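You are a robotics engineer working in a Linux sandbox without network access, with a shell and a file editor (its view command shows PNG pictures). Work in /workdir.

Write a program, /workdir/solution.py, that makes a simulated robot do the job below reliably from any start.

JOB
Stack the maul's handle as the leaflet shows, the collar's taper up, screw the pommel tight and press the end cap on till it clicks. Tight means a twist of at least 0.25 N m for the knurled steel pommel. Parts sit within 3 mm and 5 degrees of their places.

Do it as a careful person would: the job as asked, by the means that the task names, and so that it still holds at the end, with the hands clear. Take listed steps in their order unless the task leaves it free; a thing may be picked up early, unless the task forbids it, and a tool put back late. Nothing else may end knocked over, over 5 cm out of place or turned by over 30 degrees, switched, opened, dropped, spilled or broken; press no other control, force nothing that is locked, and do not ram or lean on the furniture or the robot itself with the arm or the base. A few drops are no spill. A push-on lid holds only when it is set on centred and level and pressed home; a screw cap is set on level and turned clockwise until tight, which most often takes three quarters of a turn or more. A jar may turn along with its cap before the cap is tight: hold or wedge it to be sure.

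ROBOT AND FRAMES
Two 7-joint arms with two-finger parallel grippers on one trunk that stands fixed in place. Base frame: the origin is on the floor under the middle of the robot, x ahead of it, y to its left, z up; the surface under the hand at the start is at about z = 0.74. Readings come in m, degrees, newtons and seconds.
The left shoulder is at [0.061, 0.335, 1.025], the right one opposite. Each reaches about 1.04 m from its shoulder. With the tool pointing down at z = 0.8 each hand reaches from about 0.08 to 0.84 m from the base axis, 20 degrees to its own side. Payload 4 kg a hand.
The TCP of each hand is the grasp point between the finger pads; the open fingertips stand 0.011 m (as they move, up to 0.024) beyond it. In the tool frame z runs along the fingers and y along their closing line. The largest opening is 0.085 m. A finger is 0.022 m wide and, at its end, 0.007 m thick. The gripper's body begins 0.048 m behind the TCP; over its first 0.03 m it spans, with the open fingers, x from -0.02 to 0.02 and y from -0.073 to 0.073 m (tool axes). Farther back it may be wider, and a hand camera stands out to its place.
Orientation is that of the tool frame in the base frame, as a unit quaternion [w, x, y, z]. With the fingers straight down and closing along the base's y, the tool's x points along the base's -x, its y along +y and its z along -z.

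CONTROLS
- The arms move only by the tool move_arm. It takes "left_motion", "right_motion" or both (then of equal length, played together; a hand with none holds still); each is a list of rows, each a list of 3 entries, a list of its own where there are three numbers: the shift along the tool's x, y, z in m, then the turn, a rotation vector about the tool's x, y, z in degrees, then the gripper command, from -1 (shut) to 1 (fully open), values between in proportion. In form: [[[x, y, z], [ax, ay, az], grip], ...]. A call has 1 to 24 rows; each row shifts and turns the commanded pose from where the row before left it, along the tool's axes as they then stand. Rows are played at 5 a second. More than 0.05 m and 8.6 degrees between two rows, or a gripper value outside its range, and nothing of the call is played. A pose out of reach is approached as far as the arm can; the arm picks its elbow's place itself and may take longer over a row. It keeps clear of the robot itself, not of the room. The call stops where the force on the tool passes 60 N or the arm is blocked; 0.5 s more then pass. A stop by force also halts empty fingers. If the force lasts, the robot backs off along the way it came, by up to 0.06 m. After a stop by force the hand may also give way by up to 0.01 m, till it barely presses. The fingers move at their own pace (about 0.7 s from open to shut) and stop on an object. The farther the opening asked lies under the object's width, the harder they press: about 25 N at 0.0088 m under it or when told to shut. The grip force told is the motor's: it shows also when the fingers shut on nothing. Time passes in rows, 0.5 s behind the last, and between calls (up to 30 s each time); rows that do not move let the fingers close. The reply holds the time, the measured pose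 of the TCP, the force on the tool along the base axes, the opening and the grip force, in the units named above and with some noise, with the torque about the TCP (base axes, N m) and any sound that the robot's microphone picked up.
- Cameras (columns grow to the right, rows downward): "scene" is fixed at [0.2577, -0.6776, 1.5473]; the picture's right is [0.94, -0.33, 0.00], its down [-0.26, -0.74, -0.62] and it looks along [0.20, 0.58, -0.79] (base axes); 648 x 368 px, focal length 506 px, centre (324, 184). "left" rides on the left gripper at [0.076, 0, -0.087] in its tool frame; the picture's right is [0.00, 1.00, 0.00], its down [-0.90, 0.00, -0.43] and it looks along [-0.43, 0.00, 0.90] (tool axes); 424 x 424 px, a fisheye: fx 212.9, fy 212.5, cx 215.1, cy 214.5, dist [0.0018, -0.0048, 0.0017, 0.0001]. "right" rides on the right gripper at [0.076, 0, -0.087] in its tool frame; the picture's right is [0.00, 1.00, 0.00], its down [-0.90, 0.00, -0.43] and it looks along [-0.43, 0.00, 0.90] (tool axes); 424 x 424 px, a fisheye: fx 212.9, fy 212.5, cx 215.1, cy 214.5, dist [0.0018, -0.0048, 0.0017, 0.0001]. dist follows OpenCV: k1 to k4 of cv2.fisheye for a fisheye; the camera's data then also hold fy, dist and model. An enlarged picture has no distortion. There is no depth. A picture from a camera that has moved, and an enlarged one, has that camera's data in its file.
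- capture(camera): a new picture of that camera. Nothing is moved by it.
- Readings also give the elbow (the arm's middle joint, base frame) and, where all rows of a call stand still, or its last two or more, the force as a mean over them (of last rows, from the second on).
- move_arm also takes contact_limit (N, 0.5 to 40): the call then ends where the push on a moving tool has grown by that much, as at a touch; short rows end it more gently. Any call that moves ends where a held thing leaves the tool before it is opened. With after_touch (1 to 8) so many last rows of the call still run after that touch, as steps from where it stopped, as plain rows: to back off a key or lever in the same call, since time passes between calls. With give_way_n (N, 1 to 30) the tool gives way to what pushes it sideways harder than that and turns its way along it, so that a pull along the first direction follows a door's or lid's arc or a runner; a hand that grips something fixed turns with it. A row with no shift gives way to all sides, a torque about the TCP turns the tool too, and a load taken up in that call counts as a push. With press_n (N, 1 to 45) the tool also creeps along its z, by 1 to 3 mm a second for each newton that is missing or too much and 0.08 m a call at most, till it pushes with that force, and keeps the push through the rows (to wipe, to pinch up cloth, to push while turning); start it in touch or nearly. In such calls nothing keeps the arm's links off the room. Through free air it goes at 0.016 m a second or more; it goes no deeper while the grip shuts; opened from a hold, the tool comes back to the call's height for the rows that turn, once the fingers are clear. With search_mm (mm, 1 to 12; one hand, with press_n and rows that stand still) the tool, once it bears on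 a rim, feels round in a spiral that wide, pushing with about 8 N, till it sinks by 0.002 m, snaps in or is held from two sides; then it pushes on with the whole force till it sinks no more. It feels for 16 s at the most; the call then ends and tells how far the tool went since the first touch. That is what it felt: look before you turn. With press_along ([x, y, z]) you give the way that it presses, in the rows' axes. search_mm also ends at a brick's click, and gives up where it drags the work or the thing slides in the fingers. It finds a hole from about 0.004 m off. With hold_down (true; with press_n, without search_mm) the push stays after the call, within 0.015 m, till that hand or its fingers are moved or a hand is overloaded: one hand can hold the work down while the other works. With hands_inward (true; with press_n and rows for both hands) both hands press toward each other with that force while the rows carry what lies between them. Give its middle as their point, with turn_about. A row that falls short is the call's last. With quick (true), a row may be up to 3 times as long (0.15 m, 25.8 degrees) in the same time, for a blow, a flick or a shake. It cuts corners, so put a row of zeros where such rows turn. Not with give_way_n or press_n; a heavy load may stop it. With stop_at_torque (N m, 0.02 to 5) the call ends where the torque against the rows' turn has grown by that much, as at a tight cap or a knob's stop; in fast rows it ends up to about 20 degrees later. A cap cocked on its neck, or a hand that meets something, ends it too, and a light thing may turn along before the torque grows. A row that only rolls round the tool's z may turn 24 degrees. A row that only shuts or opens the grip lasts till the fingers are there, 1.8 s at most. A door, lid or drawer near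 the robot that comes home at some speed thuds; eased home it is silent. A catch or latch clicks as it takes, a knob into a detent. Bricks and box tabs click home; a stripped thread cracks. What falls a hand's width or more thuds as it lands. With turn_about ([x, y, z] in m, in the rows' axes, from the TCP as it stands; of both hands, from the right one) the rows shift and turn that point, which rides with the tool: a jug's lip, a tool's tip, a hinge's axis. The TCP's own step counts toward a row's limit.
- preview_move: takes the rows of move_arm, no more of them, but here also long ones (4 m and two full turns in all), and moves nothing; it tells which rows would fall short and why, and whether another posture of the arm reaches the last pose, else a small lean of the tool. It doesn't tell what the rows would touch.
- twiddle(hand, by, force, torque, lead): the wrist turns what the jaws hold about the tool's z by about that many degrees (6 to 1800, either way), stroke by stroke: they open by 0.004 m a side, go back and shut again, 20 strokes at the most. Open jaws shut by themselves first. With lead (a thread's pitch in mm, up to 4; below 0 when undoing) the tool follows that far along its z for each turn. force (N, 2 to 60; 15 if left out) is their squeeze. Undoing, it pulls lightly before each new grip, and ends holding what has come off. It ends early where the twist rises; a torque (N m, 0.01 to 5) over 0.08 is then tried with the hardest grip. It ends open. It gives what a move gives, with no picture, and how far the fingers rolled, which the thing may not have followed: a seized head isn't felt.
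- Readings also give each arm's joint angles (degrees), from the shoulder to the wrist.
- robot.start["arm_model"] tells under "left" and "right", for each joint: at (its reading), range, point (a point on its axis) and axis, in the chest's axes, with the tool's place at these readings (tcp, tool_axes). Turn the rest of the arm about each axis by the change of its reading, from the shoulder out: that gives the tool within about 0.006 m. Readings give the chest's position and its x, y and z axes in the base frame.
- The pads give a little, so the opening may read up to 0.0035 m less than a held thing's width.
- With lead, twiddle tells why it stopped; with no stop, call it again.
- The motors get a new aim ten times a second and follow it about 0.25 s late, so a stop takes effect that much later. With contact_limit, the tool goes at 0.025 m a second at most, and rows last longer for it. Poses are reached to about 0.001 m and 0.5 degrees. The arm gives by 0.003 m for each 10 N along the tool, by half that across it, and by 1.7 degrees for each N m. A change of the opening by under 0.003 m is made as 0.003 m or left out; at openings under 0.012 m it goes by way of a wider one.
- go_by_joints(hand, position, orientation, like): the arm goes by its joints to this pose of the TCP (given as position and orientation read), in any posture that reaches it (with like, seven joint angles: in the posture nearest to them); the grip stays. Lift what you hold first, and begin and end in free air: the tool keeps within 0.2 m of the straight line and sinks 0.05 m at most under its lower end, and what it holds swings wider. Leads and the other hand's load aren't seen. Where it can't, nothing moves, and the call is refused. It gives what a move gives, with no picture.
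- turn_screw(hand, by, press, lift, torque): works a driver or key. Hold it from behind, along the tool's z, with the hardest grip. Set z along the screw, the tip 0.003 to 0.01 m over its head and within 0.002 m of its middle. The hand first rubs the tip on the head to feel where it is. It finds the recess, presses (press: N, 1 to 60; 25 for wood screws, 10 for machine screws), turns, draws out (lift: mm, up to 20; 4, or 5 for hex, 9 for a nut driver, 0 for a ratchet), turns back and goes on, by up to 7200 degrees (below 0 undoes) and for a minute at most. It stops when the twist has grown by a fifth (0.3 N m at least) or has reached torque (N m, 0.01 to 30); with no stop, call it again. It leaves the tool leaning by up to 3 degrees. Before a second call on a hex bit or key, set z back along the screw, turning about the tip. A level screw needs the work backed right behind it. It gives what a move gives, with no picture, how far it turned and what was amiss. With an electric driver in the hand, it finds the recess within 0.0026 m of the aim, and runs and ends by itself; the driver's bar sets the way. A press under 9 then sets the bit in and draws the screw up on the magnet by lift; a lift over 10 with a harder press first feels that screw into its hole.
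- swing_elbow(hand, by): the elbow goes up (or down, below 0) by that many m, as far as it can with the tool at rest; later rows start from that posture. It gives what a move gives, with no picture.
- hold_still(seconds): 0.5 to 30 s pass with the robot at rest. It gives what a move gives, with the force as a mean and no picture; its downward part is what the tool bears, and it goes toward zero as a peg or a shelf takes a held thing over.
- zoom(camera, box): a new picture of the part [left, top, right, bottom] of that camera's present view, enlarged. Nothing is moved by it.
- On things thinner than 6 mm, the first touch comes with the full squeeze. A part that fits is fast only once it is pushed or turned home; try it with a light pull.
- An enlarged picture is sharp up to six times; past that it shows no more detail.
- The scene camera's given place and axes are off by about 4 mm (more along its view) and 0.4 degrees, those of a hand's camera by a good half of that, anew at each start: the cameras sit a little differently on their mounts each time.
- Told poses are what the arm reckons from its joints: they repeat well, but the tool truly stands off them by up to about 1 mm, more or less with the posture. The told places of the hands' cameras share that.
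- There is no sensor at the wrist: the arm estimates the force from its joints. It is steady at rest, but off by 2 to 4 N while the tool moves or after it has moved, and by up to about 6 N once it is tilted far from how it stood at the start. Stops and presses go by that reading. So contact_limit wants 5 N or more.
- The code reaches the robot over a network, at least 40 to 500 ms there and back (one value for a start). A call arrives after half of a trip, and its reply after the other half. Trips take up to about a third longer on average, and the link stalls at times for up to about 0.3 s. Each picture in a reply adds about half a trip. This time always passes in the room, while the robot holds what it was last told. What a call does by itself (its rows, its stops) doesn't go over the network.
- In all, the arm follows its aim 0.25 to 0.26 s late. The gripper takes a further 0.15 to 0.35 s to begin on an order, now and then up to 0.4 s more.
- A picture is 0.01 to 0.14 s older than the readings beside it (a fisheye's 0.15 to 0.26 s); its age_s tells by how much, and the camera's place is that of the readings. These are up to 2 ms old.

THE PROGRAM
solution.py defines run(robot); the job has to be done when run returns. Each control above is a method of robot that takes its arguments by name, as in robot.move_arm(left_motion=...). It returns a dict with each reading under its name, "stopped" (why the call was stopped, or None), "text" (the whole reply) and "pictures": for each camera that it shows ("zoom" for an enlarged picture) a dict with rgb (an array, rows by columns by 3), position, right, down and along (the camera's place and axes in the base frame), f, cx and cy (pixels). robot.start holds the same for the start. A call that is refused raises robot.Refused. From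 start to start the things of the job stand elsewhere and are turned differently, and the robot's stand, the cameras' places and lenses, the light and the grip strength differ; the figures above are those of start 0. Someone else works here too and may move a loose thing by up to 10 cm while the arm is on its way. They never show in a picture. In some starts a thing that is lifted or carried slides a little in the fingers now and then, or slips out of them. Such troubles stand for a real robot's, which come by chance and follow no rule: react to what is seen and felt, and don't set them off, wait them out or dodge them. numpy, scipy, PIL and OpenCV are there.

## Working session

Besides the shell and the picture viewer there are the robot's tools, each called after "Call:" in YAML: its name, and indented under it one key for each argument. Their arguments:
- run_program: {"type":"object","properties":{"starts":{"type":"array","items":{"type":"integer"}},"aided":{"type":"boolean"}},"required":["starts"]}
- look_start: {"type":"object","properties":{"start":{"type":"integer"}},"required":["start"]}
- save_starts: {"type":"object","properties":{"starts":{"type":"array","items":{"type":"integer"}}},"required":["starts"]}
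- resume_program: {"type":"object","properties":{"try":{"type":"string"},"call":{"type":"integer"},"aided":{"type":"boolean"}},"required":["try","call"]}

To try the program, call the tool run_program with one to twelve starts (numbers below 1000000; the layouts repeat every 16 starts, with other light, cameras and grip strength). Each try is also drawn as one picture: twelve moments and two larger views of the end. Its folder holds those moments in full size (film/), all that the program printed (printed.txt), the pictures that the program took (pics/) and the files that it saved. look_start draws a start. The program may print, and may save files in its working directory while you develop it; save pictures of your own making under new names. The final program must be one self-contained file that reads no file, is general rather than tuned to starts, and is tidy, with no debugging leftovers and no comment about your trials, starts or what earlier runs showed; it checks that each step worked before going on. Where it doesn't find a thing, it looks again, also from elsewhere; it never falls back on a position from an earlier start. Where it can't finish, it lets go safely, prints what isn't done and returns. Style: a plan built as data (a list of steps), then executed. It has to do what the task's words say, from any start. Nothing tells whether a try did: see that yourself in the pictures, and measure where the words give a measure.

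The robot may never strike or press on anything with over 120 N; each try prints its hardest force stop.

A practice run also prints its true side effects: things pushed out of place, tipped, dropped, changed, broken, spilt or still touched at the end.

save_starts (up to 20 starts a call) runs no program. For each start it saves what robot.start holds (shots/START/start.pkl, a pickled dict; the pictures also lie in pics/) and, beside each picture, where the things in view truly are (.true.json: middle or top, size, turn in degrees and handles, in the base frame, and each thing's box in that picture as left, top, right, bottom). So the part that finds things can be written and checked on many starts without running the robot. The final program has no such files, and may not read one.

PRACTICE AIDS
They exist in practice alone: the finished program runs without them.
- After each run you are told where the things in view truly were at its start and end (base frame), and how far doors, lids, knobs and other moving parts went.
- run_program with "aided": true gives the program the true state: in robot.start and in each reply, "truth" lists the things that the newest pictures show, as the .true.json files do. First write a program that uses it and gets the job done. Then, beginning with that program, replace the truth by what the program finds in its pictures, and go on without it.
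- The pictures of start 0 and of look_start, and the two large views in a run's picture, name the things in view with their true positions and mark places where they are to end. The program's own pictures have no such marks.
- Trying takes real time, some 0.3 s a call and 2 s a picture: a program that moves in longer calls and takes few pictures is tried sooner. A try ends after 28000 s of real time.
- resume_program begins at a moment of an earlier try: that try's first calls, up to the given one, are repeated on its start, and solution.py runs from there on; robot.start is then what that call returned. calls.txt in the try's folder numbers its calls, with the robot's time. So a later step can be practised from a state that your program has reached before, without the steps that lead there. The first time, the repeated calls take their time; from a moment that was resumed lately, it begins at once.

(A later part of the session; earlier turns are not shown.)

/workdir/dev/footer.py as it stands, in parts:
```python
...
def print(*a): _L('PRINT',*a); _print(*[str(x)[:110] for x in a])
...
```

Call:
run_program:
  starts: [208,209,210,211,212,213,214,215]
  aided: false

```text
start 208: the program ran to its end; ended at 657 s after 360 calls; force stops 0; side effects: none; picture: runs/048_start208/film.png
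truly, at the start (base frame, m): maul head middle [0.428, -0.022, 0.851], turned 64.0 degrees; brass collar middle [0.429, -0.369, 0.76], turned -45.0 degrees; black leather washer middle [0.622, 0.133, 0.758], turned -175.0 degrees; red leather washer middle [0.393, -0.14, 0.758], turned 50.0 degrees; brass shim middle [0.485, -0.286, 0.763], turned -88.0 degrees; orange leather washer middle [0.626, 0.045, 0.759], turned -133.0 degrees; cream leather washer middle [0.489, -0.225, 0.759], turned -2.0 degrees; orange leather washer middle [0.624, -0.336, 0.759], turned 98.0 degrees; cream leather washer middle [0.428, 0.185, 0.759], turned -107.0 degrees; brass shim middle [0.475, 0.084, 0.763], turned -88.0 degrees; red leather washer middle [0.362, 0.067, 0.758], turned 116.0 degrees; black leather washer middle [0.598, -0.072, 0.758], turned -1.0 degrees; knurled steel pommel middle [0.507, 0.016, 0.76], turned -67.0 degrees; brass end cap middle [0.475, -0.095, 0.76], turned 115.0 degrees; maul board middle [0.509, -0.055, 0.753], turned -88.0 degrees
truly, at the end (base frame, m): maul head middle [0.427, -0.023, 0.851], turned 63.0 degrees; brass collar middle [0.427, -0.023, 0.832], turned -50.0 degrees; black leather washer middle [0.428, -0.023, 0.92], turned -175.0 degrees; red leather washer middle [0.428, -0.023, 0.911], turned 53.0 degrees; brass shim middle [0.427, -0.023, 0.905], turned -91.0 degrees; orange leather washer middle [0.427, -0.023, 0.865], turned -133.0 degrees; cream leather washer middle [0.427, -0.023, 0.898], turned -11.0 degrees; orange leather washer middle [0.428, -0.023, 0.887], turned 98.0 degrees; cream leather washer middle [0.428, -0.023, 0.876], turned -108.0 degrees; brass shim middle [0.428, -0.023, 0.858], turned -89.0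 degrees; red leather washer middle [0.427, -0.023, 0.852], turned 114.0 degrees; black leather washer middle [0.427, -0.023, 0.843], turned -7.0 degrees; knurled steel pommel middle [0.427, -0.023, 0.931], turned -130.0 degrees; brass end cap middle [0.427, -0.023, 0.946], turned 115.0 degrees; yellow duster middle [0.662, 0.459, 0.763], its own corners [[0.771, 0.485, 0.742], [0.677, 0.469, 0.74], [0.585, 0.368, 0.741], [0.682, 0.488, 0.802]], 20% lying open
stack part 8 (cream): the fingers missed the cream
The maul is assembled.

start 209: the program ran to its end; ended at 642 s after 372 calls; force stops 0; side effects: none; picture: runs/048_start209/film.png
truly, at the start (base frame, m): maul head middle [0.399, -0.207, 0.851], turned -13.0 degrees; brass collar middle [0.61, -0.376, 0.76], turned -70.0 degrees; black leather washer middle [0.689, 0.187, 0.744], turned 97.0 degrees; red leather washer middle [0.44, -0.065, 0.758], turned 170.0 degrees; brass shim middle [0.485, -0.322, 0.763], turned -88.0 degrees; orange leather washer middle [0.675, -0.125, 0.759], turned -110.0 degrees; cream leather washer middle [0.508, -0.185, 0.759], turned 90.0 degrees; orange leather washer middle [0.407, -0.33, 0.759], turned -76.0 degrees; cream leather washer middle [0.441, 0.136, 0.759], turned 17.0 degrees; brass shim middle [0.475, 0.047, 0.763], turned -88.0 degrees; red leather washer middle [0.379, 0.121, 0.758], turned -29.0 degrees; black leather washer middle [0.611, -0.267, 0.758], turned -151.0 degrees; knurled steel pommel middle [0.366, 0.036, 0.76], turned 94.0 degrees; brass end cap middle [0.37, -0.09, 0.76], turned -28.0 degrees; maul board middle [0.509, -0.092, 0.753], turned -88.0 degrees
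truly, at the end (base frame, m): maul head middle [0.398, -0.206, 0.851], turned -14.0 degrees; brass collar middle [0.399, -0.207, 0.832], turned -65.0 degrees; black leather washer middle [0.398, -0.206, 0.92], turned 95.0 degrees; red leather washer middle [0.399, -0.206, 0.852], turned 151.0 degrees; brass shim middle [0.398, -0.206, 0.858], turned -90.0 degrees; orange leather washer middle [0.398, -0.207, 0.887], turned -102.0 degrees; cream leather washer middle [0.398, -0.206, 0.876], turned 91.0 degrees; orange leather washer middle [0.398, -0.206, 0.865], turned -74.0 degrees; cream leather washer middle [0.398, -0.207, 0.898], turned 13.0 degrees; brass shim middle [0.399, -0.206, 0.905], turned -89.0 degrees; red leather washer middle [0.399, -0.206, 0.911], turned -29.0 degrees; black leather washer middle [0.398, -0.206, 0.843], turned -139.0 degrees; knurled steel pommel middle [0.398, -0.206, 0.931], turned 37.0 degrees; brass end cap middle [0.398, -0.206, 0.946], turned -28.0 degrees; yellow duster middle [0.662, 0.459, 0.763], its own corners [[0.771, 0.485, 0.742], [0.677, 0.469, 0.74], [0.585, 0.368, 0.741], [0.682, 0.488, 0.802]], 20% lying open
The maul is assembled.

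start 210: the program ran to its end; ended at 653 s after 369 calls; force stops 0; side effects: none; picture: runs/048_start210/film.png
truly, at the start (base frame, m): maul head middle [0.297, -0.147, 0.851], turned -142.0 degrees; brass collar middle [0.538, -0.333, 0.76], turned -70.0 degrees; black leather washer middle [0.553, 0.244, 0.758], turned 171.0 degrees; red leather washer middle [0.268, -0.054, 0.758], turned 65.0 degrees; brass shim middle [0.375, -0.265, 0.763], turned -90.0 degrees; orange leather washer middle [0.537, 0.102, 0.759], turned -105.0 degrees; cream leather washer middle [0.44, -0.14, 0.759], turned -170.0 degrees; orange leather washer middle [0.26, -0.294, 0.759], turned 178.0 degrees; cream leather washer middle [0.425, 0.23, 0.759], turned 65.0 degrees; brass shim middle [0.375, 0.105, 0.763], turned -90.0 degrees; red leather washer middle [0.4, 0.05, 0.758], turned 150.0 degrees; black leather washer middle [0.588, -0.056, 0.751], turned -82.0 degrees; knurled steel pommel middle [0.431, 0.144, 0.76], turned -142.0 degrees; brass end cap middle [0.354, 0.041, 0.76], turned 18.0 degrees; maul board middle [0.405, -0.035, 0.753], turned -90.0 degrees; maul leaflet middle [0.747, 0.064, 0.873], turned -93.0 degrees
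truly, at the end (base frame, m): maul head middle [0.296, -0.146, 0.851], turned -144.0 degrees; brass collar middle [0.296, -0.146, 0.832], turned -72.0 degrees; black leather washer middle [0.295, -0.146, 0.92], turned 162.0 degrees; red leather washer middle [0.295, -0.146, 0.852], turned 58.0 degrees; brass shim middle [0.295, -0.146, 0.858], turned -92.0 degrees; orange leather washer middle [0.296, -0.146, 0.887], turned -108.0 degrees; cream leather washer middle [0.295, -0.147, 0.876], turned -168.0 degrees; orange leather washer middle [0.295, -0.146, 0.865], turned -180.0 degrees; cream leather washer middle [0.295, -0.147, 0.898], turned 63.0 degrees; brass shim middle [0.296, -0.146, 0.905], turned -93.0 degrees; red leather washer middle [0.296, -0.146, 0.911], turned 147.0 degrees; black leather washer middle [0.296, -0.147, 0.843], turned -78.0 degrees; knurled steel pommel middle [0.296, -0.146, 0.931], turned 172.0 degrees; brass end cap middle [0.296, -0.146, 0.946], turned 19.0 degrees; yellow duster middle [0.562, 0.509, 0.763], its own corners [[0.671, 0.535, 0.742], [0.577, 0.518, 0.74], [0.485, 0.418, 0.741], [0.583, 0.538, 0.802]], 20% lying open
stack part 1 (collar): the fingers missed the collar
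The maul is assembled.

start 211: the program ran to its end; ended at 725 s after 371 calls; force stops 0; side effects: none; picture: runs/048_start211/film.png
truly, at the start (base frame, m): maul head middle [0.343, 0.147, 0.851], turned -179.0 degrees; brass collar middle [0.295, -0.246, 0.76], turned -172.0 degrees; black leather washer middle [0.599, 0.264, 0.758], turned -36.0 degrees; red leather washer middle [0.491, -0.039, 0.758], turned -151.0 degrees; brass shim middle [0.427, -0.251, 0.763], turned -89.0 degrees; orange leather washer middle [0.627, -0.034, 0.756], turned 96.0 degrees; cream leather washer middle [0.314, -0.148, 0.759], turned 11.0 degrees; orange leather washer middle [0.421, -0.349, 0.759], turned 67.0 degrees; cream leather washer middle [0.451, 0.29, 0.759], turned -115.0 degrees; brass shim middle [0.418, 0.119, 0.763], turned -89.0 degrees; red leather washer middle [0.497, 0.034, 0.758], turned -118.0 degrees; black leather washer middle [0.554, -0.03, 0.758], turned -156.0 degrees; knurled steel pommel middle [0.351, 0.035, 0.76], turned -27.0 degrees; brass end cap middle [0.463, -0.09, 0.76], turned 137.0 degrees; maul board middle [0.451, -0.02, 0.753], turned -89.0 degrees
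truly, at the end (base frame, m): maul head middle [0.343, 0.147, 0.851], turned -180.0 degrees; brass collar middle [0.343, 0.148, 0.832], turned -180.0 degrees; black leather washer middle [0.343, 0.147, 0.92], turned -43.0 degrees; red leather washer middle [0.343, 0.147, 0.911], turned -155.0 degrees; brass shim middle [0.343, 0.147, 0.905], turned -94.0 degrees; orange leather washer middle [0.343, 0.147, 0.865], turned 103.0 degrees; cream leather washer middle [0.343, 0.147, 0.898], turned 8.0 degrees; orange leather washer middle [0.343, 0.147, 0.887], turned 57.0 degrees; cream leather washer middle [0.343, 0.147, 0.876], turned -113.0 degrees; brass shim middle [0.343, 0.147, 0.858], turned -91.0 degrees; red leather washer middle [0.343, 0.147, 0.852], turned -123.0 degrees; black leather washer middle [0.343, 0.147, 0.843], turned -159.0 degrees; knurled steel pommel middle [0.343, 0.147, 0.931], turned -95.0 degrees; brass end cap middle [0.343, 0.147, 0.946], turned 140.0 degrees; yellow duster middle [0.612, 0.559, 0.763], its own corners [[0.721, 0.585, 0.742], [0.627, 0.568, 0.74], [0.535, 0.468, 0.741], [0.633, 0.588, 0.802]], 20% lying open
stack part 11 (black): the fingers missed the black
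The maul is assembled.

start 212: the program ran to its end; ended at 842 s after 397 calls; force stops 0; side effects: none; picture: runs/048_start212/film.png
truly, at the start (base frame, m): maul head middle [0.257, 0.223, 0.851], turned 45.0 degrees; brass collar middle [0.492, -0.213, 0.76], turned 56.0 degrees; black leather washer middle [0.544, 0.249, 0.758], turned 143.0 degrees; red leather washer middle [0.227, -0.005, 0.758], turned 163.0 degrees; brass shim middle [0.362, -0.167, 0.763], turned -90.0 degrees; orange leather washer middle [0.504, 0.046, 0.759], turned -128.0 degrees; cream leather washer middle [0.288, -0.024, 0.759], turned 1.0 degrees; orange leather washer middle [0.519, -0.132, 0.759], turned 16.0 degrees; cream leather washer middle [0.361, 0.376, 0.759], turned -166.0 degrees; brass shim middle [0.365, 0.203, 0.763], turned -90.0 degrees; red leather washer middle [0.439, 0.063, 0.758], turned 54.0 degrees; black leather washer middle [0.571, 0.077, 0.753], turned -92.0 degrees; knurled steel pommel middle [0.33, 0.152, 0.76], turned 178.0 degrees; brass end cap middle [0.303, 0.07, 0.76], turned -179.0 degrees; maul board middle [0.394, 0.063, 0.753], turned -90.0 degrees; yellow duster middle [0.562, 0.609, 0.763], its own corners [[0.671, 0.635, 0.742], [0.577, 0.618, 0.74], [0.485, 0.518, 0.741], [0.583, 0.638, 0.802]], 20% lying open
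truly, at the end (base frame, m): maul head middle [0.258, 0.224, 0.851], turned 43.0 degrees; brass collar middle [0.258, 0.224, 0.832], turned 59.0 degrees; black leather washer middle [0.258, 0.224, 0.843], turned 149.0 degrees; red leather washer middle [0.258, 0.224, 0.852], turned 154.0 degrees; brass shim middle [0.258, 0.224, 0.905], turned -94.0 degrees; orange leather washer middle [0.258, 0.224, 0.865], turned -142.0 degrees; cream leather washer middle [0.258, 0.224, 0.898], turned -1.0 degrees; orange leather washer middle [0.258, 0.224, 0.887], turned 15.0 degrees; cream leather washer middle [0.258, 0.224, 0.876], turned -176.0 degrees; brass shim middle [0.258, 0.224, 0.858], turned -99.0 degrees; red leather washer middle [0.258, 0.224, 0.911], turned 53.0 degrees; black leather washer middle [0.258, 0.224, 0.92], turned -87.0 degrees; knurled steel pommel middle [0.258, 0.224, 0.931], turned 127.0 degrees; brass end cap middle [0.258, 0.224, 0.946], turned -178.0 degrees; yellow duster middle [0.562, 0.609, 0.763], its own corners [[0.671, 0.635, 0.742], [0.577, 0.618, 0.74], [0.485, 0.518, 0.741], [0.583, 0.638, 0.802]], 20% lying open
stack part 11 (black): the fingers missed the black
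The maul is assembled.

start 213: the program ran to its end; ended at 696 s after 388 calls; force stops 0; side effects: none; picture: runs/048_start213/film.png
truly, at the start (base frame, m): maul head middle [0.516, -0.108, 0.851], turned -70.0 degrees; brass collar middle [0.658, -0.241, 0.76], turned -121.0 degrees; black leather washer middle [0.719, 0.233, 0.758], turned 81.0 degrees; red leather washer middle [0.548, 0.054, 0.758], turned -37.0 degrees; brass shim middle [0.525, -0.265, 0.763], turned -90.0 degrees; orange leather washer middle [0.731, 0.034, 0.756], turned 18.0 degrees; cream leather washer middle [0.391, -0.163, 0.759], turned -161.0 degrees; orange leather washer middle [0.608, -0.351, 0.759], turned 134.0 degrees; cream leather washer middle [0.527, 0.254, 0.759], turned 113.0 degrees; brass shim middle [0.525, 0.105, 0.763], turned -90.0 degrees; red leather washer middle [0.38, -0.052, 0.755], turned 58.0 degrees; black leather washer middle [0.609, -0.035, 0.758], turned 55.0 degrees; knurled steel pommel middle [0.644, 0.287, 0.76], turned -120.0 degrees; brass end cap middle [0.43, 0.031, 0.76], turned -109.0 degrees; maul board middle [0.555, -0.035, 0.753], turned -90.0 degrees; yellow duster middle [0.712, 0.509, 0.763], its own corners [[0.821, 0.535, 0.742], [0.727, 0.519, 0.74], [0.635, 0.418, 0.741], [0.732, 0.538, 0.802]], 20% lying open
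truly, at the end (base frame, m): maul head middle [0.516, -0.108, 0.851], turned -71.0 degrees; brass collar middle [0.516, -0.108, 0.832], turned -120.0 degrees; black leather washer middle [0.516, -0.108, 0.92], turned 81.0 degrees; red leather washer middle [0.516, -0.108, 0.911], turned -42.0 degrees; brass shim middle [0.515, -0.108, 0.858], turned -97.0 degrees; orange leather washer middle [0.515, -0.108, 0.865], turned 19.0 degrees; cream leather washer middle [0.515, -0.108, 0.876], turned -163.0 degrees; orange leather washer middle [0.516, -0.108, 0.887], turned 132.0 degrees; cream leather washer middle [0.516, -0.108, 0.898], turned 114.0 degrees; brass shim middle [0.515, -0.108, 0.905], turned -91.0 degrees; red leather washer middle [0.516, -0.108, 0.852], turned 32.0 degrees; black leather washer middle [0.515, -0.108, 0.843], turned 49.0 degrees; knurled steel pommel middle [0.516, -0.108, 0.931], turned -157.0 degrees; brass end cap middle [0.516, -0.108, 0.946], turned -111.0 degrees
stack part 1 (collar): the right arm was stopped: stopped in row 6 (right hand): the held thing left the tool; the commanded pose is now the measured one
The maul is assembled.

start 214: the program ran to its end; ended at 802 s after 363 calls; force stops 0; side effects: none; picture: runs/048_start214/film.png
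truly, at the start (base frame, m): maul head middle [0.284, -0.054, 0.851], turned -101.0 degrees; brass collar middle [0.544, -0.181, 0.76], turned 174.0 degrees; black leather washer middle [0.62, 0.398, 0.758], turned 33.0 degrees; red leather washer middle [0.37, -0.026, 0.758], turned 8.0 degrees; brass shim middle [0.421, -0.138, 0.763], turned -91.0 degrees; orange leather washer middle [0.509, 0.029, 0.759], turned -10.0 degrees; cream leather washer middle [0.502, 0.088, 0.759], turned 147.0 degrees; orange leather washer middle [0.467, -0.235, 0.759], turned 2.0 degrees; cream leather washer middle [0.408, 0.344, 0.759], turned 88.0 degrees; brass shim middle [0.429, 0.232, 0.763], turned -91.0 degrees; red leather washer middle [0.466, 0.178, 0.758], turned 35.0 degrees; black leather washer middle [0.611, -0.163, 0.758], turned -97.0 degrees; knurled steel pommel middle [0.337, 0.355, 0.76], turned -115.0 degrees; brass end cap middle [0.407, 0.094, 0.76], turned 180.0 degrees; maul board middle [0.456, 0.092, 0.753], turned -91.0 degrees
truly, at the end (base frame, m): maul head middle [0.31, -0.075, 0.851], turned -103.0 degrees; brass collar middle [0.31, -0.076, 0.832], turned 174.0 degrees; black leather washer middle [0.31, -0.075, 0.92], turned 34.0 degrees; red leather washer middle [0.311, -0.075, 0.852], turned 0.0 degrees; brass shim middle [0.31, -0.075, 0.858], turned -92.0 degrees; orange leather washer middle [0.31, -0.076, 0.887], turned -7.0 degrees; cream leather washer middle [0.31, -0.075, 0.876], turned 148.0 degrees; orange leather washer middle [0.31, -0.075, 0.865], turned -2.0 degrees; cream leather washer middle [0.31, -0.075, 0.898], turned 91.0 degrees; brass shim middle [0.31, -0.075, 0.905], turned -98.0 degrees; red leather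 washer middle [0.311, -0.075, 0.911], turned 49.0 degrees; black leather washer middle [0.31, -0.076, 0.843], turned -104.0 degrees; knurled steel pommel middle [0.31, -0.075, 0.931], turned -157.0 degrees; brass end cap middle [0.31, -0.075, 0.946], turned 172.0 degrees; yellow duster middle [0.612, 0.609, 0.763], its own corners [[0.721, 0.635, 0.742], [0.627, 0.619, 0.74], [0.535, 0.518, 0.741], [0.632, 0.638, 0.802]], 20% lying open
The maul is assembled.

start 215: the program ran to its end; ended at 672 s after 387 calls; force stops 0; side effects: none; picture: runs/048_start215/film.png
truly, at the start (base frame, m): maul head middle [0.541, 0.026, 0.851], turned 81.0 degrees; brass collar middle [0.445, -0.306, 0.76], turned 119.0 degrees; black leather washer middle [0.617, 0.163, 0.758], turned 164.0 degrees; red leather washer middle [0.438, -0.115, 0.758], turned 36.0 degrees; brass shim middle [0.465, -0.243, 0.763], turned -91.0 degrees; orange leather washer middle [0.614, 0.03, 0.759], turned 162.0 degrees; cream leather washer middle [0.466, 0.022, 0.759], turned -38.0 degrees; orange leather washer middle [0.572, -0.257, 0.759], turned 24.0 degrees; cream leather washer middle [0.412, 0.202, 0.759], turned -148.0 degrees; brass shim middle [0.474, 0.127, 0.763], turned -91.0 degrees; red leather washer middle [0.55, 0.249, 0.758], turned -160.0 degrees; black leather washer middle [0.651, -0.04, 0.758], turned 161.0 degrees; knurled steel pommel middle [0.38, -0.067, 0.76], turned -178.0 degrees; brass end cap middle [0.523, -0.174, 0.76], turned -139.0 degrees; maul board middle [0.501, -0.014, 0.753], turned -91.0 degrees
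truly, at the end (base frame, m): maul head middle [0.542, 0.027, 0.851], turned 81.0 degrees; brass collar middle [0.542, 0.027, 0.832], turned 125.0 degrees; black leather washer middle [0.542, 0.027, 0.92], turned 164.0 degrees; red leather washer middle [0.541, 0.027, 0.852], turned 54.0 degrees; brass shim middle [0.542, 0.027, 0.905], turned -93.0 degrees; orange leather washer middle [0.542, 0.027, 0.865], turned 164.0 degrees; cream leather washer middle [0.542, 0.027, 0.876], turned -50.0 degrees; orange leather washer middle [0.542, 0.027, 0.887], turned 31.0 degrees; cream leather washer middle [0.542, 0.027, 0.898], turned -143.0 degrees; brass shim middle [0.542, 0.027, 0.858], turned -86.0 degrees; red leather washer middle [0.542, 0.027, 0.911], turned -160.0 degrees; black leather washer middle [0.542, 0.027, 0.843], turned 161.0 degrees; knurled steel pommel middle [0.542, 0.027, 0.931], turned 137.0 degrees; brass end cap middle [0.542, 0.027, 0.946], turned -105.0 degrees; yellow duster middle [0.662, 0.509, 0.763], its own corners [[0.771, 0.535, 0.742], [0.677, 0.518, 0.74], [0.585, 0.418, 0.741], [0.683, 0.538, 0.802]], 20% lying open
stack part 7 (orange): the right arm was stopped: stopped in row 4 (right hand): the held thing left the tool; the commanded pose is now the measured one
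set the cap on: the right arm was stopped: stopped in row 1 (right hand): the held thing left the tool; the commanded pose is now the measured one
The maul is assembled.
```

View /workdir/runs/048_start215/film.png

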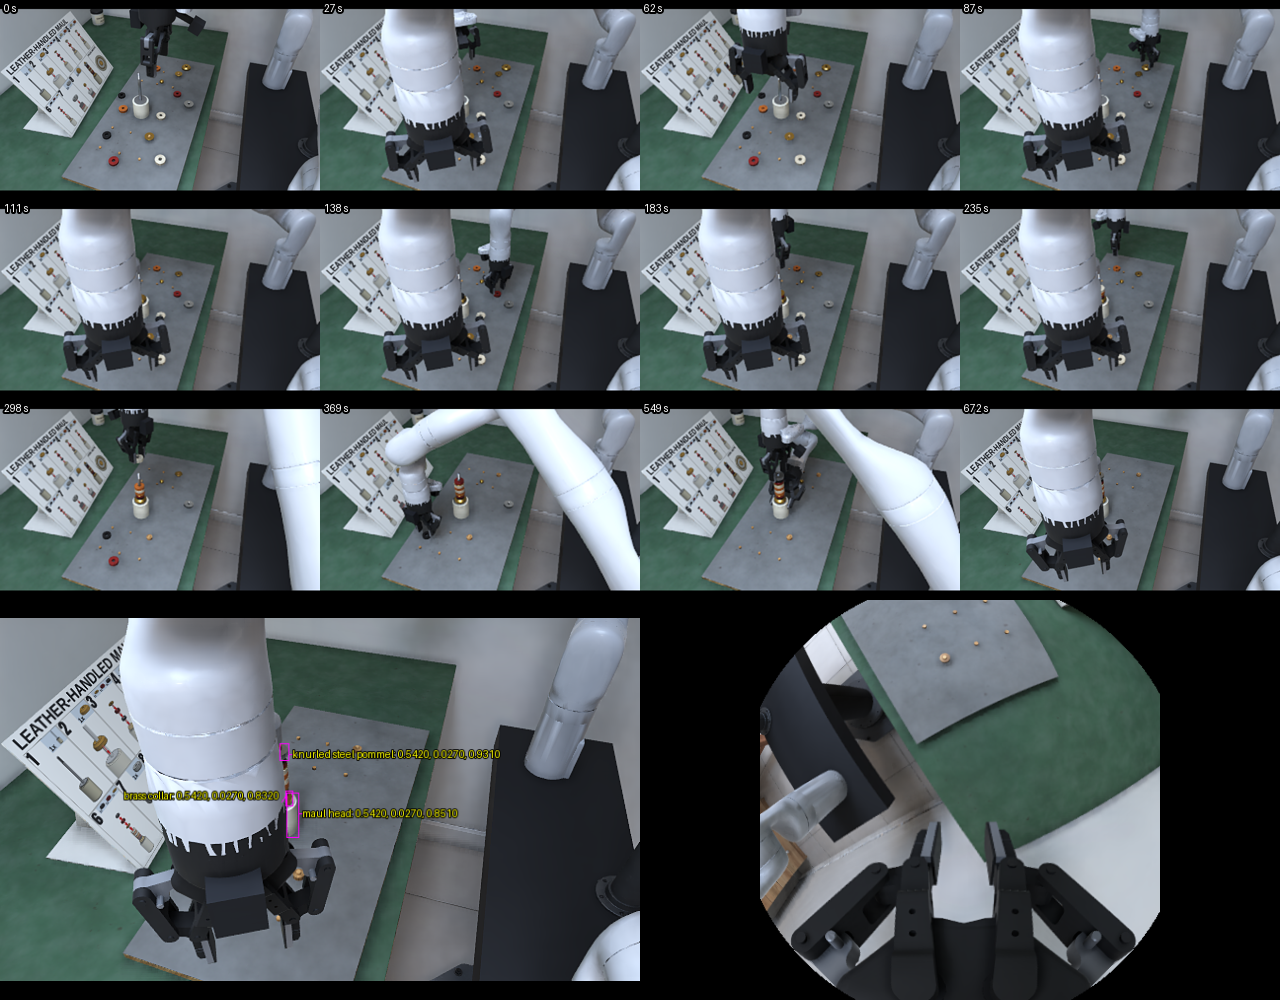

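Call:
run_program:
  starts: [216,217,218,219,220,221,222,223]
  aided: false

```text
start 216: the program ran to its end; ended at 677 s after 362 calls; force stops 0; side effects: none; picture: runs/049_start216/film.png
truly, at the start (base frame, m): maul head middle [0.528, -0.025, 0.851], turned 112.0 degrees; brass collar middle [0.419, -0.271, 0.76], turned -109.0 degrees; black leather washer middle [0.615, 0.212, 0.758], turned -133.0 degrees; red leather washer middle [0.396, -0.053, 0.758], turned 100.0 degrees; brass shim middle [0.462, -0.193, 0.763], turned -91.0 degrees; orange leather washer middle [0.656, 0.139, 0.759], turned -176.0 degrees; cream leather washer middle [0.476, 0.111, 0.759], turned 165.0 degrees; orange leather washer middle [0.535, -0.217, 0.759], turned -170.0 degrees; cream leather washer middle [0.448, 0.344, 0.759], turned -33.0 degrees; brass shim middle [0.471, 0.177, 0.763], turned -91.0 degrees; red leather washer middle [0.376, 0.21, 0.758], turned -122.0 degrees; black leather washer middle [0.67, -0.088, 0.754], turned 157.0 degrees; knurled steel pommel middle [0.568, 0.353, 0.76], turned -88.0 degrees; brass end cap middle [0.375, 0.057, 0.76], turned -148.0 degrees; maul board middle [0.497, 0.037, 0.753], turned -91.0 degrees
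truly, at the end (base frame, m): maul head middle [0.527, -0.025, 0.851], turned 112.0 degrees; brass collar middle [0.527, -0.025, 0.832], turned -108.0 degrees; black leather washer middle [0.527, -0.025, 0.92], turned -128.0 degrees; red leather washer middle [0.527, -0.025, 0.852], turned 98.0 degrees; brass shim middle [0.527, -0.025, 0.858], turned -87.0 degrees; orange leather washer middle [0.527, -0.025, 0.887], turned -178.0 degrees; cream leather washer middle [0.527, -0.025, 0.876], turned 168.0 degrees; orange leather washer middle [0.527, -0.025, 0.865], turned -169.0 degrees; cream leather washer middle [0.527, -0.025, 0.898], turned -34.0 degrees; brass shim middle [0.527, -0.025, 0.905], turned -92.0 degrees; red leather washer middle [0.527, -0.025, 0.911], turned -124.0 degrees; black leather washer middle [0.527, -0.025, 0.843], turned 168.0 degrees; knurled steel pommel middle [0.527, -0.025, 0.931], turned -126.0 degrees; brass end cap middle [0.527, -0.025, 0.946], turned -149.0 degrees; yellow duster middle [0.662, 0.559, 0.763], its own corners [[0.771, 0.585, 0.742], [0.677, 0.569, 0.74], [0.585, 0.468, 0.741], [0.682, 0.588, 0.802]], 20% lying open
The maul is assembled.

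start 217: the program ran to its end; ended at 631 s after 351 calls; force stops 0; side effects: none; picture: runs/049_start217/film.png
truly, at the start (base frame, m): maul head middle [0.468, 0.116, 0.851], turned -22.0 degrees; brass collar middle [0.453, -0.143, 0.76], turned -45.0 degrees; black leather washer middle [0.71, 0.263, 0.758], turned -43.0 degrees; red leather washer middle [0.51, -0.051, 0.758], turned 145.0 degrees; brass shim middle [0.542, -0.18, 0.763], turned -89.0 degrees; orange leather washer middle [0.644, 0.349, 0.759], turned 71.0 degrees; cream leather washer middle [0.433, 0.027, 0.759], turned -174.0 degrees; orange leather washer middle [0.653, -0.257, 0.759], turned -71.0 degrees; cream leather washer middle [0.568, 0.375, 0.759], turned -124.0 degrees; brass shim middle [0.534, 0.19, 0.763], turned -89.0 degrees; red leather washer middle [0.439, 0.304, 0.758], turned 37.0 degrees; black leather washer middle [0.709, -0.097, 0.758], turned -53.0 degrees; knurled steel pommel middle [0.604, 0.192, 0.76], turned 91.0 degrees; brass end cap middle [0.589, 0.019, 0.76], turned -176.0 degrees; maul board middle [0.567, 0.051, 0.753], turned -89.0 degrees
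truly, at the end (base frame, m): maul head middle [0.468, 0.116, 0.851], turned -22.0 degrees; brass collar middle [0.468, 0.116, 0.832], turned -49.0 degrees; black leather washer middle [0.468, 0.115, 0.843], turned -48.0 degrees; red leather washer middle [0.468, 0.115, 0.852], turned 162.0 degrees; brass shim middle [0.467, 0.116, 0.905], turned -88.0 degrees; orange leather washer middle [0.468, 0.116, 0.865], turned 79.0 degrees; cream leather washer middle [0.467, 0.116, 0.876], turned -174.0 degrees; orange leather washer middle [0.467, 0.116, 0.887], turned -67.0 degrees; cream leather washer middle [0.468, 0.115, 0.898], turned -124.0 degrees; brass shim middle [0.467, 0.116, 0.858], turned -94.0 degrees; red leather washer middle [0.468, 0.116, 0.911], turned 40.0 degrees; black leather washer middle [0.468, 0.116, 0.92], turned -50.0 degrees; knurled steel pommel middle [0.468, 0.116, 0.931], turned 60.0 degrees; brass end cap middle [0.468, 0.116, 0.946], turned -178.0 degrees
The maul is assembled.

start 218: the program ran to its end; ended at 645 s after 360 calls; force stops 0; side effects: none; picture: runs/049_start218/film.png
truly, at the start (base frame, m): maul head middle [0.414, 0.161, 0.851], turned 95.0 degrees; brass collar middle [0.394, -0.076, 0.76], turned -137.0 degrees; black leather washer middle [0.661, 0.428, 0.758], turned -15.0 degrees; red leather washer middle [0.448, 0.0, 0.758], turned 61.0 degrees; brass shim middle [0.475, -0.115, 0.763], turned -90.0 degrees; orange leather washer middle [0.67, 0.223, 0.759], turned -113.0 degrees; cream leather washer middle [0.385, 0.274, 0.759], turned 47.0 degrees; orange leather washer middle [0.617, -0.181, 0.759], turned -91.0 degrees; cream leather washer middle [0.521, 0.323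, 0.759], turned 72.0 degrees; brass shim middle [0.475, 0.255, 0.763], turned -90.0 degrees; red leather washer middle [0.552, 0.385, 0.758], turned -135.0 degrees; black leather washer middle [0.595, 0.013, 0.758], turned -15.0 degrees; knurled steel pommel middle [0.555, 0.071, 0.76], turned 92.0 degrees; brass end cap middle [0.446, 0.093, 0.76], turned 156.0 degrees; maul board middle [0.505, 0.115, 0.753], turned -90.0 degrees
truly, at the end (base frame, m): maul head middle [0.415, 0.162, 0.851], turned 93.0 degrees; brass collar middle [0.415, 0.162, 0.832], turned -131.0 degrees; black leather washer middle [0.415, 0.162, 0.92], turned -17.0 degrees; red leather washer middle [0.415, 0.161, 0.852], turned 65.0 degrees; brass shim middle [0.415, 0.161, 0.905], turned -95.0 degrees; orange leather washer middle [0.415, 0.161, 0.865], turned -118.0 degrees; cream leather washer middle [0.415, 0.162, 0.876], turned 47.0 degrees; orange leather washer middle [0.415, 0.161, 0.887], turned -95.0 degrees; cream leather washer middle [0.415, 0.161, 0.898], turned 66.0 degrees; brass shim middle [0.415, 0.162, 0.858], turned -96.0 degrees; red leather washer middle [0.415, 0.161, 0.911], turned -147.0 degrees; black leather washer middle [0.415, 0.161, 0.843], turned -25.0 degrees; knurled steel pommel middle [0.415, 0.162, 0.931], turned 53.0 degrees; brass end cap middle [0.415, 0.162, 0.946], turned 156.0 degrees
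stack part 3 (red): the fingers missed the red
The maul is assembled.

start 219: the program ran to its end; ended at 655 s after 364 calls; force stops 0; side effects: none; picture: runs/049_start219/film.png
truly, at the start (base frame, m): maul head middle [0.363, 0.069, 0.851], turned -48.0 degrees; brass collar middle [0.394, -0.245, 0.76], turned 129.0 degrees; black leather washer middle [0.642, 0.202, 0.758], turned 97.0 degrees; red leather washer middle [0.447, 0.093, 0.758], turned 154.0 degrees; brass shim middle [0.478, -0.2, 0.763], turned -88.0 degrees; orange leather washer middle [0.646, 0.109, 0.759], turned 2.0 degrees; cream leather washer middle [0.369, -0.104, 0.759], turned -31.0 degrees; orange leather washer middle [0.549, -0.263, 0.759], turned -137.0 degrees; cream leather washer middle [0.466, 0.335, 0.759], turned 28.0 degrees; brass shim middle [0.466, 0.169, 0.763], turned -88.0 degrees; red leather washer middle [0.452, -0.039, 0.758], turned 98.0 degrees; black leather washer middle [0.673, -0.237, 0.758], turned 39.0 degrees; knurled steel pommel middle [0.372, -0.032, 0.76], turned 124.0 degrees; brass end cap middle [0.502, 0.033, 0.76], turned -117.0 degrees; maul board middle [0.5, 0.03, 0.753], turned -88.0 degrees
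truly, at the end (base frame, m): maul head middle [0.364, 0.069, 0.851], turned -47.0 degrees; brass collar middle [0.363, 0.069, 0.832], turned 118.0 degrees; black leather washer middle [0.363, 0.069, 0.843], turned 103.0 degrees; red leather washer middle [0.364, 0.069, 0.852], turned 150.0 degrees; brass shim middle [0.364, 0.069, 0.905], turned -90.0 degrees; orange leather washer middle [0.364, 0.069, 0.865], turned 8.0 degrees; cream leather washer middle [0.364, 0.069, 0.876], turned -41.0 degrees; orange leather washer middle [0.363, 0.07, 0.887], turned -139.0 degrees; cream leather washer middle [0.364, 0.069, 0.898], turned 30.0 degrees; brass shim middle [0.364, 0.069, 0.858], turned -82.0 degrees; red leather washer middle [0.364, 0.069, 0.911], turned 95.0 degrees; black leather washer middle [0.364, 0.069, 0.92], turned 38.0 degrees; knurled steel pommel middle [0.364, 0.069, 0.931], turned 84.0 degrees; brass end cap middle [0.364, 0.069, 0.946], turned -117.0 degrees; yellow duster middle [0.662, 0.559, 0.763], its own corners [[0.771, 0.585, 0.742], [0.677, 0.569, 0.74], [0.585, 0.468, 0.741], [0.682, 0.588, 0.802]], 20% lying open
stack part 6 (cream): the left arm was stopped: stopped in row 5 (left hand): the held thing left the tool; the commanded pose is now the measured one
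The maul is assembled.

start 220: the program ran to its end; ended at 689 s after 365 calls; force stops 0; side effects: none; picture: runs/049_start220/film.png
truly, at the start (base frame, m): maul head middle [0.355, 0.2, 0.851], turned 129.0 degrees; brass collar middle [0.475, -0.346, 0.76], turned 25.0 degrees; black leather washer middle [0.609, 0.126, 0.758], turned -91.0 degrees; red leather washer middle [0.286, -0.122, 0.758], turned -61.0 degrees; brass shim middle [0.425, -0.265, 0.763], turned -90.0 degrees; orange leather washer middle [0.586, -0.07, 0.759], turned -51.0 degrees; cream leather washer middle [0.372, -0.17, 0.759], turned 160.0 degrees; orange leather washer middle [0.591, -0.249, 0.759], turned 158.0 degrees; cream leather washer middle [0.474, 0.247, 0.759], turned 25.0 degrees; brass shim middle [0.425, 0.105, 0.763], turned -90.0 degrees; red leather washer middle [0.4, -0.06, 0.758], turned 148.0 degrees; black leather washer middle [0.557, -0.14, 0.758], turned -54.0 degrees; knurled steel pommel middle [0.366, 0.015, 0.76], turned 87.0 degrees; brass end cap middle [0.445, -0.158, 0.76], turned 8.0 degrees; maul board middle [0.455, -0.035, 0.753], turned -90.0 degrees; yellow duster middle [0.612, 0.509, 0.763], its own corners [[0.721, 0.535, 0.742], [0.627, 0.519, 0.74], [0.535, 0.418, 0.741], [0.632, 0.538, 0.802]], 20% lying open
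truly, at the end (base frame, m): maul head middle [0.354, 0.2, 0.851], turned 129.0 degrees; brass collar middle [0.354, 0.2, 0.832], turned 26.0 degrees; black leather washer middle [0.354, 0.2, 0.843], turned -73.0 degrees; red leather washer middle [0.354, 0.2, 0.911], turned -61.0 degrees; orange leather washer middle [0.354, 0.201, 0.865], turned -45.0 degrees; cream leather washer middle [0.354, 0.2, 0.898], turned 150.0 degrees; orange leather washer middle [0.353, 0.2, 0.887], turned 160.0 degrees; cream leather washer middle [0.354, 0.2, 0.876], turned 23.0 degrees; brass shim middle [0.354, 0.2, 0.905], turned -90.0 degrees; red leather washer middle [0.354, 0.2, 0.852], turned 163.0 degrees; black leather washer middle [0.354, 0.201, 0.92], turned -53.0 degrees; knurled steel pommel middle [0.354, 0.2, 0.931], turned 48.0 degrees; brass end cap middle [0.354, 0.2, 0.946], turned 12.0 degrees; yellow duster middle [0.612, 0.509, 0.763], its own corners [[0.721, 0.535, 0.742], [0.627, 0.519, 0.74], [0.535, 0.418, 0.741], [0.632, 0.538, 0.802]], 20% lying open
stack part 2 (black): the black is not where it was
stack part 8 (cream): the right arm was stopped: stopped in row 4 (right hand): the held thing left the tool; the commanded pose is now the measured one
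The maul is assembled.

start 221: the program ran to its end; ended at 817 s after 377 calls; force stops 0; side effects: none; picture: runs/049_start221/film.png
truly, at the start (base frame, m): maul head middle [0.478, -0.001, 0.851], turned -82.0 degrees; brass collar middle [0.35, -0.4, 0.76], turned 147.0 degrees; black leather washer middle [0.604, -0.034, 0.758], turned 83.0 degrees; red leather washer middle [0.482, -0.094, 0.758], turned -18.0 degrees; brass shim middle [0.431, -0.434, 0.763], turned -89.0 degrees; orange leather washer middle [0.56, -0.222, 0.759], turned 82.0 degrees; cream leather washer middle [0.356, -0.094, 0.759], turned -74.0 degrees; orange leather washer middle [0.486, -0.512, 0.759], turned 18.0 degrees; cream leather washer middle [0.398, 0.08, 0.759], turned -87.0 degrees; brass shim middle [0.428, -0.064, 0.763], turned -89.0 degrees; red leather washer middle [0.327, -0.222, 0.758], turned 168.0 degrees; black leather washer middle [0.555, -0.125, 0.758], turned -137.0 degrees; knurled steel pommel middle [0.504, 0.072, 0.76], turned 35.0 degrees; brass end cap middle [0.439, -0.14, 0.76], turned 73.0 degrees; maul board middle [0.459, -0.204, 0.753], turned -89.0 degrees; yellow duster middle [0.612, 0.359, 0.763], its own corners [[0.721, 0.385, 0.742], [0.627, 0.369, 0.74], [0.535, 0.268, 0.741], [0.632, 0.388, 0.802]], 20% lying open
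truly, at the end (base frame, m): maul head middle [0.479, -0.001, 0.851], turned -81.0 degrees; brass collar middle [0.48, -0.001, 0.832], turned 156.0 degrees; black leather washer middle [0.48, -0.002, 0.843], turned 88.0 degrees; red leather washer middle [0.48, -0.002, 0.852], turned -32.0 degrees; brass shim middle [0.48, -0.001, 0.905], turned -90.0 degrees; orange leather washer middle [0.479, -0.001, 0.865], turned 86.0 degrees; cream leather washer middle [0.48, -0.001, 0.898], turned -71.0 degrees; orange leather washer middle [0.48, -0.002, 0.887], turned 13.0 degrees; cream leather washer middle [0.48, -0.002, 0.876], turned -77.0 degrees; brass shim middle [0.48, -0.002, 0.858], turned -62.0 degrees; red leather washer middle [0.479, -0.001, 0.911], turned 170.0 degrees; black leather washer middle [0.479, -0.002, 0.92], turned -138.0 degrees; knurled steel pommel middle [0.479, -0.001, 0.931], turned -17.0 degrees; brass end cap middle [0.479, -0.001, 0.946], turned 63.0 degrees; yellow duster middle [0.612, 0.359, 0.763], its own corners [[0.721, 0.385, 0.742], [0.627, 0.369, 0.74], [0.535, 0.268, 0.741], [0.632, 0.388, 0.802]], 20% lying open; maul board middle [0.459, -0.204, 0.753], turned -89.0 degrees
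set the cap on: the cap doesn't go onto the tang
The maul is assembled.

start 222: the program ran to its end; ended at 705 s after 372 calls; force stops 0; side effects: none; picture: runs/049_start222/film.png
truly, at the start (base frame, m): maul head middle [0.51, 0.069, 0.851], turned -141.0 degrees; brass collar middle [0.555, -0.247, 0.76], turned 88.0 degrees; black leather washer middle [0.676, 0.186, 0.758], turned -85.0 degrees; red leather washer middle [0.408, 0.064, 0.758], turned 148.0 degrees; brass shim middle [0.479, -0.199, 0.763], turned -90.0 degrees; orange leather washer middle [0.639, 0.085, 0.759], turned 104.0 degrees; cream leather washer middle [0.329, -0.111, 0.754], turned 129.0 degrees; orange leather washer middle [0.454, -0.256, 0.759], turned -71.0 degrees; cream leather washer middle [0.421, 0.287, 0.759], turned 69.0 degrees; brass shim middle [0.481, 0.171, 0.763], turned -90.0 degrees; red leather washer middle [0.549, -0.058, 0.758], turned 88.0 degrees; black leather washer middle [0.673, -0.116, 0.758], turned -11.0 degrees; knurled steel pommel middle [0.453, -0.028, 0.76], turned -1.0 degrees; brass end cap middle [0.388, 0.138, 0.76], turned -137.0 degrees; maul board middle [0.51, 0.031, 0.753], turned -90.0 degrees; maul leaflet middle [0.819, 0.04, 0.873], turned -93.0 degrees
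truly, at the end (base frame, m): maul head middle [0.509, 0.069, 0.851], turned -140.0 degrees; brass collar middle [0.509, 0.068, 0.832], turned 97.0 degrees; black leather washer middle [0.509, 0.068, 0.843], turned -91.0 degrees; red leather washer middle [0.509, 0.069, 0.852], turned 161.0 degrees; brass shim middle [0.509, 0.068, 0.905], turned -89.0 degrees; orange leather washer middle [0.509, 0.069, 0.865], turned 107.0 degrees; cream leather washer middle [0.509, 0.069, 0.898], turned 137.0 degrees; orange leather washer middle [0.509, 0.069, 0.887], turned -68.0 degrees; cream leather washer middle [0.509, 0.069, 0.876], turned 67.0 degrees; brass shim middle [0.509, 0.068, 0.858], turned -87.0 degrees; red leather washer middle [0.509, 0.069, 0.911], turned 86.0 degrees; black leather washer middle [0.509, 0.069, 0.92], turned -10.0 degrees; knurled steel pommel middle [0.509, 0.069, 0.931], turned -37.0 degrees; brass end cap middle [0.509, 0.069, 0.946], turned -136.0 degrees; yellow duster middle [0.662, 0.559, 0.763], its own corners [[0.771, 0.585, 0.742], [0.677, 0.568, 0.74], [0.585, 0.468, 0.741], [0.683, 0.588, 0.802]], 20% lying open
stack part 1 (collar): the fingers missed the collar
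The maul is assembled.

start 223: the program ran to its end; ended at 675 s after 357 calls; force stops 0; side effects: none; picture: runs/049_start223/film.png
truly, at the start (base frame, m): maul head middle [0.481, -0.046, 0.851], turned 8.0 degrees; brass collar middle [0.393, -0.338, 0.76], turned -107.0 degrees; black leather washer middle [0.579, 0.29, 0.758], turned -115.0 degrees; red leather washer middle [0.295, 0.034, 0.758], turned 94.0 degrees; brass shim middle [0.413, -0.252, 0.763], turned -90.0 degrees; orange leather washer middle [0.581, -0.16, 0.759], turned 107.0 degrees; cream leather washer middle [0.32, -0.079, 0.759], turned 30.0 degrees; orange leather washer middle [0.505, -0.236, 0.759], turned -7.0 degrees; cream leather washer middle [0.402, 0.25, 0.759], turned 167.0 degrees; brass shim middle [0.416, 0.118, 0.763], turned -90.0 degrees; red leather washer middle [0.414, 0.061, 0.758], turned 130.0 degrees; black leather washer middle [0.509, 0.091, 0.758], turned -8.0 degrees; knurled steel pommel middle [0.348, 0.038, 0.76], turned 73.0 degrees; brass end cap middle [0.351, 0.094, 0.76], turned 150.0 degrees; maul board middle [0.445, -0.022, 0.753], turned -90.0 degrees; yellow duster middle [0.612, 0.509, 0.763], its own corners [[0.721, 0.535, 0.742], [0.627, 0.519, 0.74], [0.535, 0.418, 0.741], [0.632, 0.538, 0.802]], 20% lying open
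truly, at the end (base frame, m): maul head middle [0.48, -0.047, 0.851], turned 8.0 degrees; brass collar middle [0.48, -0.047, 0.832], turned -105.0 degrees; black leather washer middle [0.48, -0.047, 0.92], turned -114.0 degrees; red leather washer middle [0.48, -0.047, 0.911], turned 94.0 degrees; brass shim middle [0.48, -0.046, 0.905], turned -92.0 degrees; orange leather washer middle [0.48, -0.047, 0.865], turned 110.0 degrees; cream leather washer middle [0.48, -0.047, 0.876], turned 29.0 degrees; orange leather washer middle [0.48, -0.047, 0.887], turned -2.0 degrees; cream leather washer middle [0.48, -0.047, 0.898], turned 166.0 degrees; brass shim middle [0.48, -0.047, 0.858], turned -79.0 degrees; red leather washer middle [0.48, -0.046, 0.852], turned 128.0 degrees; black leather washer middle [0.48, -0.047, 0.843], turned -16.0 degrees; knurled steel pommel middle [0.48, -0.047, 0.931], turned 12.0 degrees; brass end cap middle [0.48, -0.047, 0.946], turned 166.0 degrees; yellow duster middle [0.612, 0.509, 0.763], its own corners [[0.721, 0.535, 0.742], [0.627, 0.519, 0.74], [0.535, 0.418, 0.741], [0.632, 0.538, 0.802]], 20% lying open
stack part 7 (orange): the fingers missed the orange
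The maul is assembled.
```

```bash
cd /workdir; ls runs/049_start220 | head; ls runs/049_start220/pics | tail -12; grep -n -i -E "twiddle|snap|click|thud" runs/049_start220/calls.txt | cut -c1-260; sed -n 1,6p runs/049_start220/calls.txt | cut -c1-200; cat runs/049_start220/printed.txt
```

```text
calls.txt
film
film.png
pics
printed.txt
solution.py
363_zoom.json
363_zoom.png
386_zoom.json
386_zoom.png
389_zoom.json
389_zoom.png
400_zoom.json
400_zoom.png
406_zoom.json
406_zoom.png
410_zoom.json
410_zoom.png
325:325 541.0 s twiddle
327:327 593.5 s twiddle
330:330 615.8 s twiddle
332:332 629.0 s twiddle
1 6.4 s go_by_joints
2 11.6 s go_by_joints
3 13.3 s move_arm
4 14.9 s move_arm
5 15.0 s capture
6 15.2 s capture
stack part 2 (black): the black is not where it was
stack part 8 (cream): the right arm was stopped: stopped in row 4 (right hand): the held thing left the tool; the commanded pose is now the measured one
The maul is assembled.
```

```bash
cd /workdir && sed -n 312,365p runs/049_start220/calls.txt | tr '\n' ';'; echo; ls runs/049_start220/pics | grep png | tr '\n' ' '; ls runs/049_start220/film; python - <<'E'
from PIL import Image
import glob
fs=sorted(glob.glob('runs/049_start220/pics/*.png'))[-6:]
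ims=[Image.open(f).convert('RGB').resize((424,424)) for f in fs]
W=Image.new('RGB',(424*3,424*2))
for i,m in enumerate(ims): W.paste(m,(424*(i%3),424*(i//3)))
W.save('/tmp/end220.png'); print(fs)
E
```

```text
312 452.3 s move_arm;313 452.4 s zoom;314 454.0 s move_arm;315 463.1 s go_by_joints;316 465.1 s move_arm;317 465.2 s zoom;318 469.3 s move_arm;319 471.2 s move_arm;320 475.1 s move_arm;321 475.2 s zoom;322 476.1 s move_arm;323 477.7 s move_arm;324 478.5 s move_arm;325 541.0 s twiddle;326 541.9 s move_arm;327 593.5 s twiddle;328 598.9 s move_arm;329 599.9 s move_arm;330 615.8 s twiddle;331 616.8 s move_arm;332 629.0 s twiddle;333 630.0 s move_arm;334 632.6 s move_arm;335 634.0 s move_arm;336 635.4 s move_arm;337 638.1 s move_arm;338 647.2 s go_by_joints;339 649.1 s move_arm;340 651.7 s move_arm;341 651.8 s zoom;342 655.1 s move_arm;343 658.8 s move_arm;344 658.9 s zoom;345 661.4 s move_arm;346 662.2 s move_arm;347 663.0 s move_arm;348 665.1 s move_arm;349 666.3 s move_arm;350 667.2 s move_arm;351 668.2 s move_arm;352 670.0 s move_arm;353 672.7 s move_arm;354 672.8 s zoom;355 674.0 s move_arm;356 674.8 s move_arm;357 675.6 s move_arm;358 677.6 s move_arm;359 680.8 s move_arm;360 680.9 s zoom;361 682.6 s move_arm;362 683.8 s move_arm;363 684.6 s move_arm;364 684.8 s zoom;365 689.0 s move_arm;
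000_left.png 000_right.png 000_scene.png 007_left.png 008_right.png 012_zoom.png 013_zoom.png 017_zoom.png 020_zoom.png 022_zoom.png 023_zoom.png 027_zoom.png 030_zoom.png 032_zoom.png 033_zoom.png 037_left.png 038_right.png 042_zoom.png 043_zoom.png 044_zoom.png 046_zoom.png 047_zoom.png 049_zoom.png 050_zoom.png 051_zoom.png 055_zoom.png 056_zoom.png 057_zoom.png 058_zoom.png 059_zoom.png 060_zoom.png 061_zoom.png 064_zoom.png 065_zoom.png 068_zoom.png 080_zoom.png 085_zoom.png 089_zoom.png 093_zoom.png 096_zoom.png 097_zoom.png 099_zoom.png 110_zoom.png 116_zoom.png 120_zoom.png 122_zoom.png 134_zoom.png 140_zoom.png 144_zoom.png 147_zoom.png 159_zoom.png 165_zoom.png 168_zoom.png 171_zoom.png 182_zoom.png 188_zoom.png 191_zoom.png 195_zoom.png 204_zoom.png 210_zoom.png 213_zoom.png 217_zoom.png 226_zoom.png 232_zoom.png 235_zoom.png 238_zoom.png 248_zoom.png 250_zoom.png 251_zoom.png 253_zoom.png 262_zoom.png 268_zoom.png 271_zoom.png 273_zoom.png 282_zoom.png 288_zoom.png 291_zoom.png 294_zoom.png 303_zoom.png 309_zoom.png 313_zoom.png 315_zoom.png 324_zoom.png 331_zoom.png 334_zoom.png 336_zoom.png 345_zoom.png 351_zoom.png 354_zoom.png 358_zoom.png 363_zoom.png 386_zoom.png 389_zoom.png 400_zoom.png 406_zoom.png 410_zoom.png 00_0s.png
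01_24s.png
02_63s.png
03_88s.png
04_111s.png
05_143s.png
06_189s.png
07_244s.png
08_307s.png
09_381s.png
10_541s.png
11_689s.png
['runs/049_start220/pics/363_zoom.png', 'runs/049_start220/pics/386_zoom.png', 'runs/049_start220/pics/389_zoom.png', 'runs/049_start220/pics/400_zoom.png', 'runs/049_start220/pics/406_zoom.png', 'runs/049_start220/pics/410_zoom.png']
```

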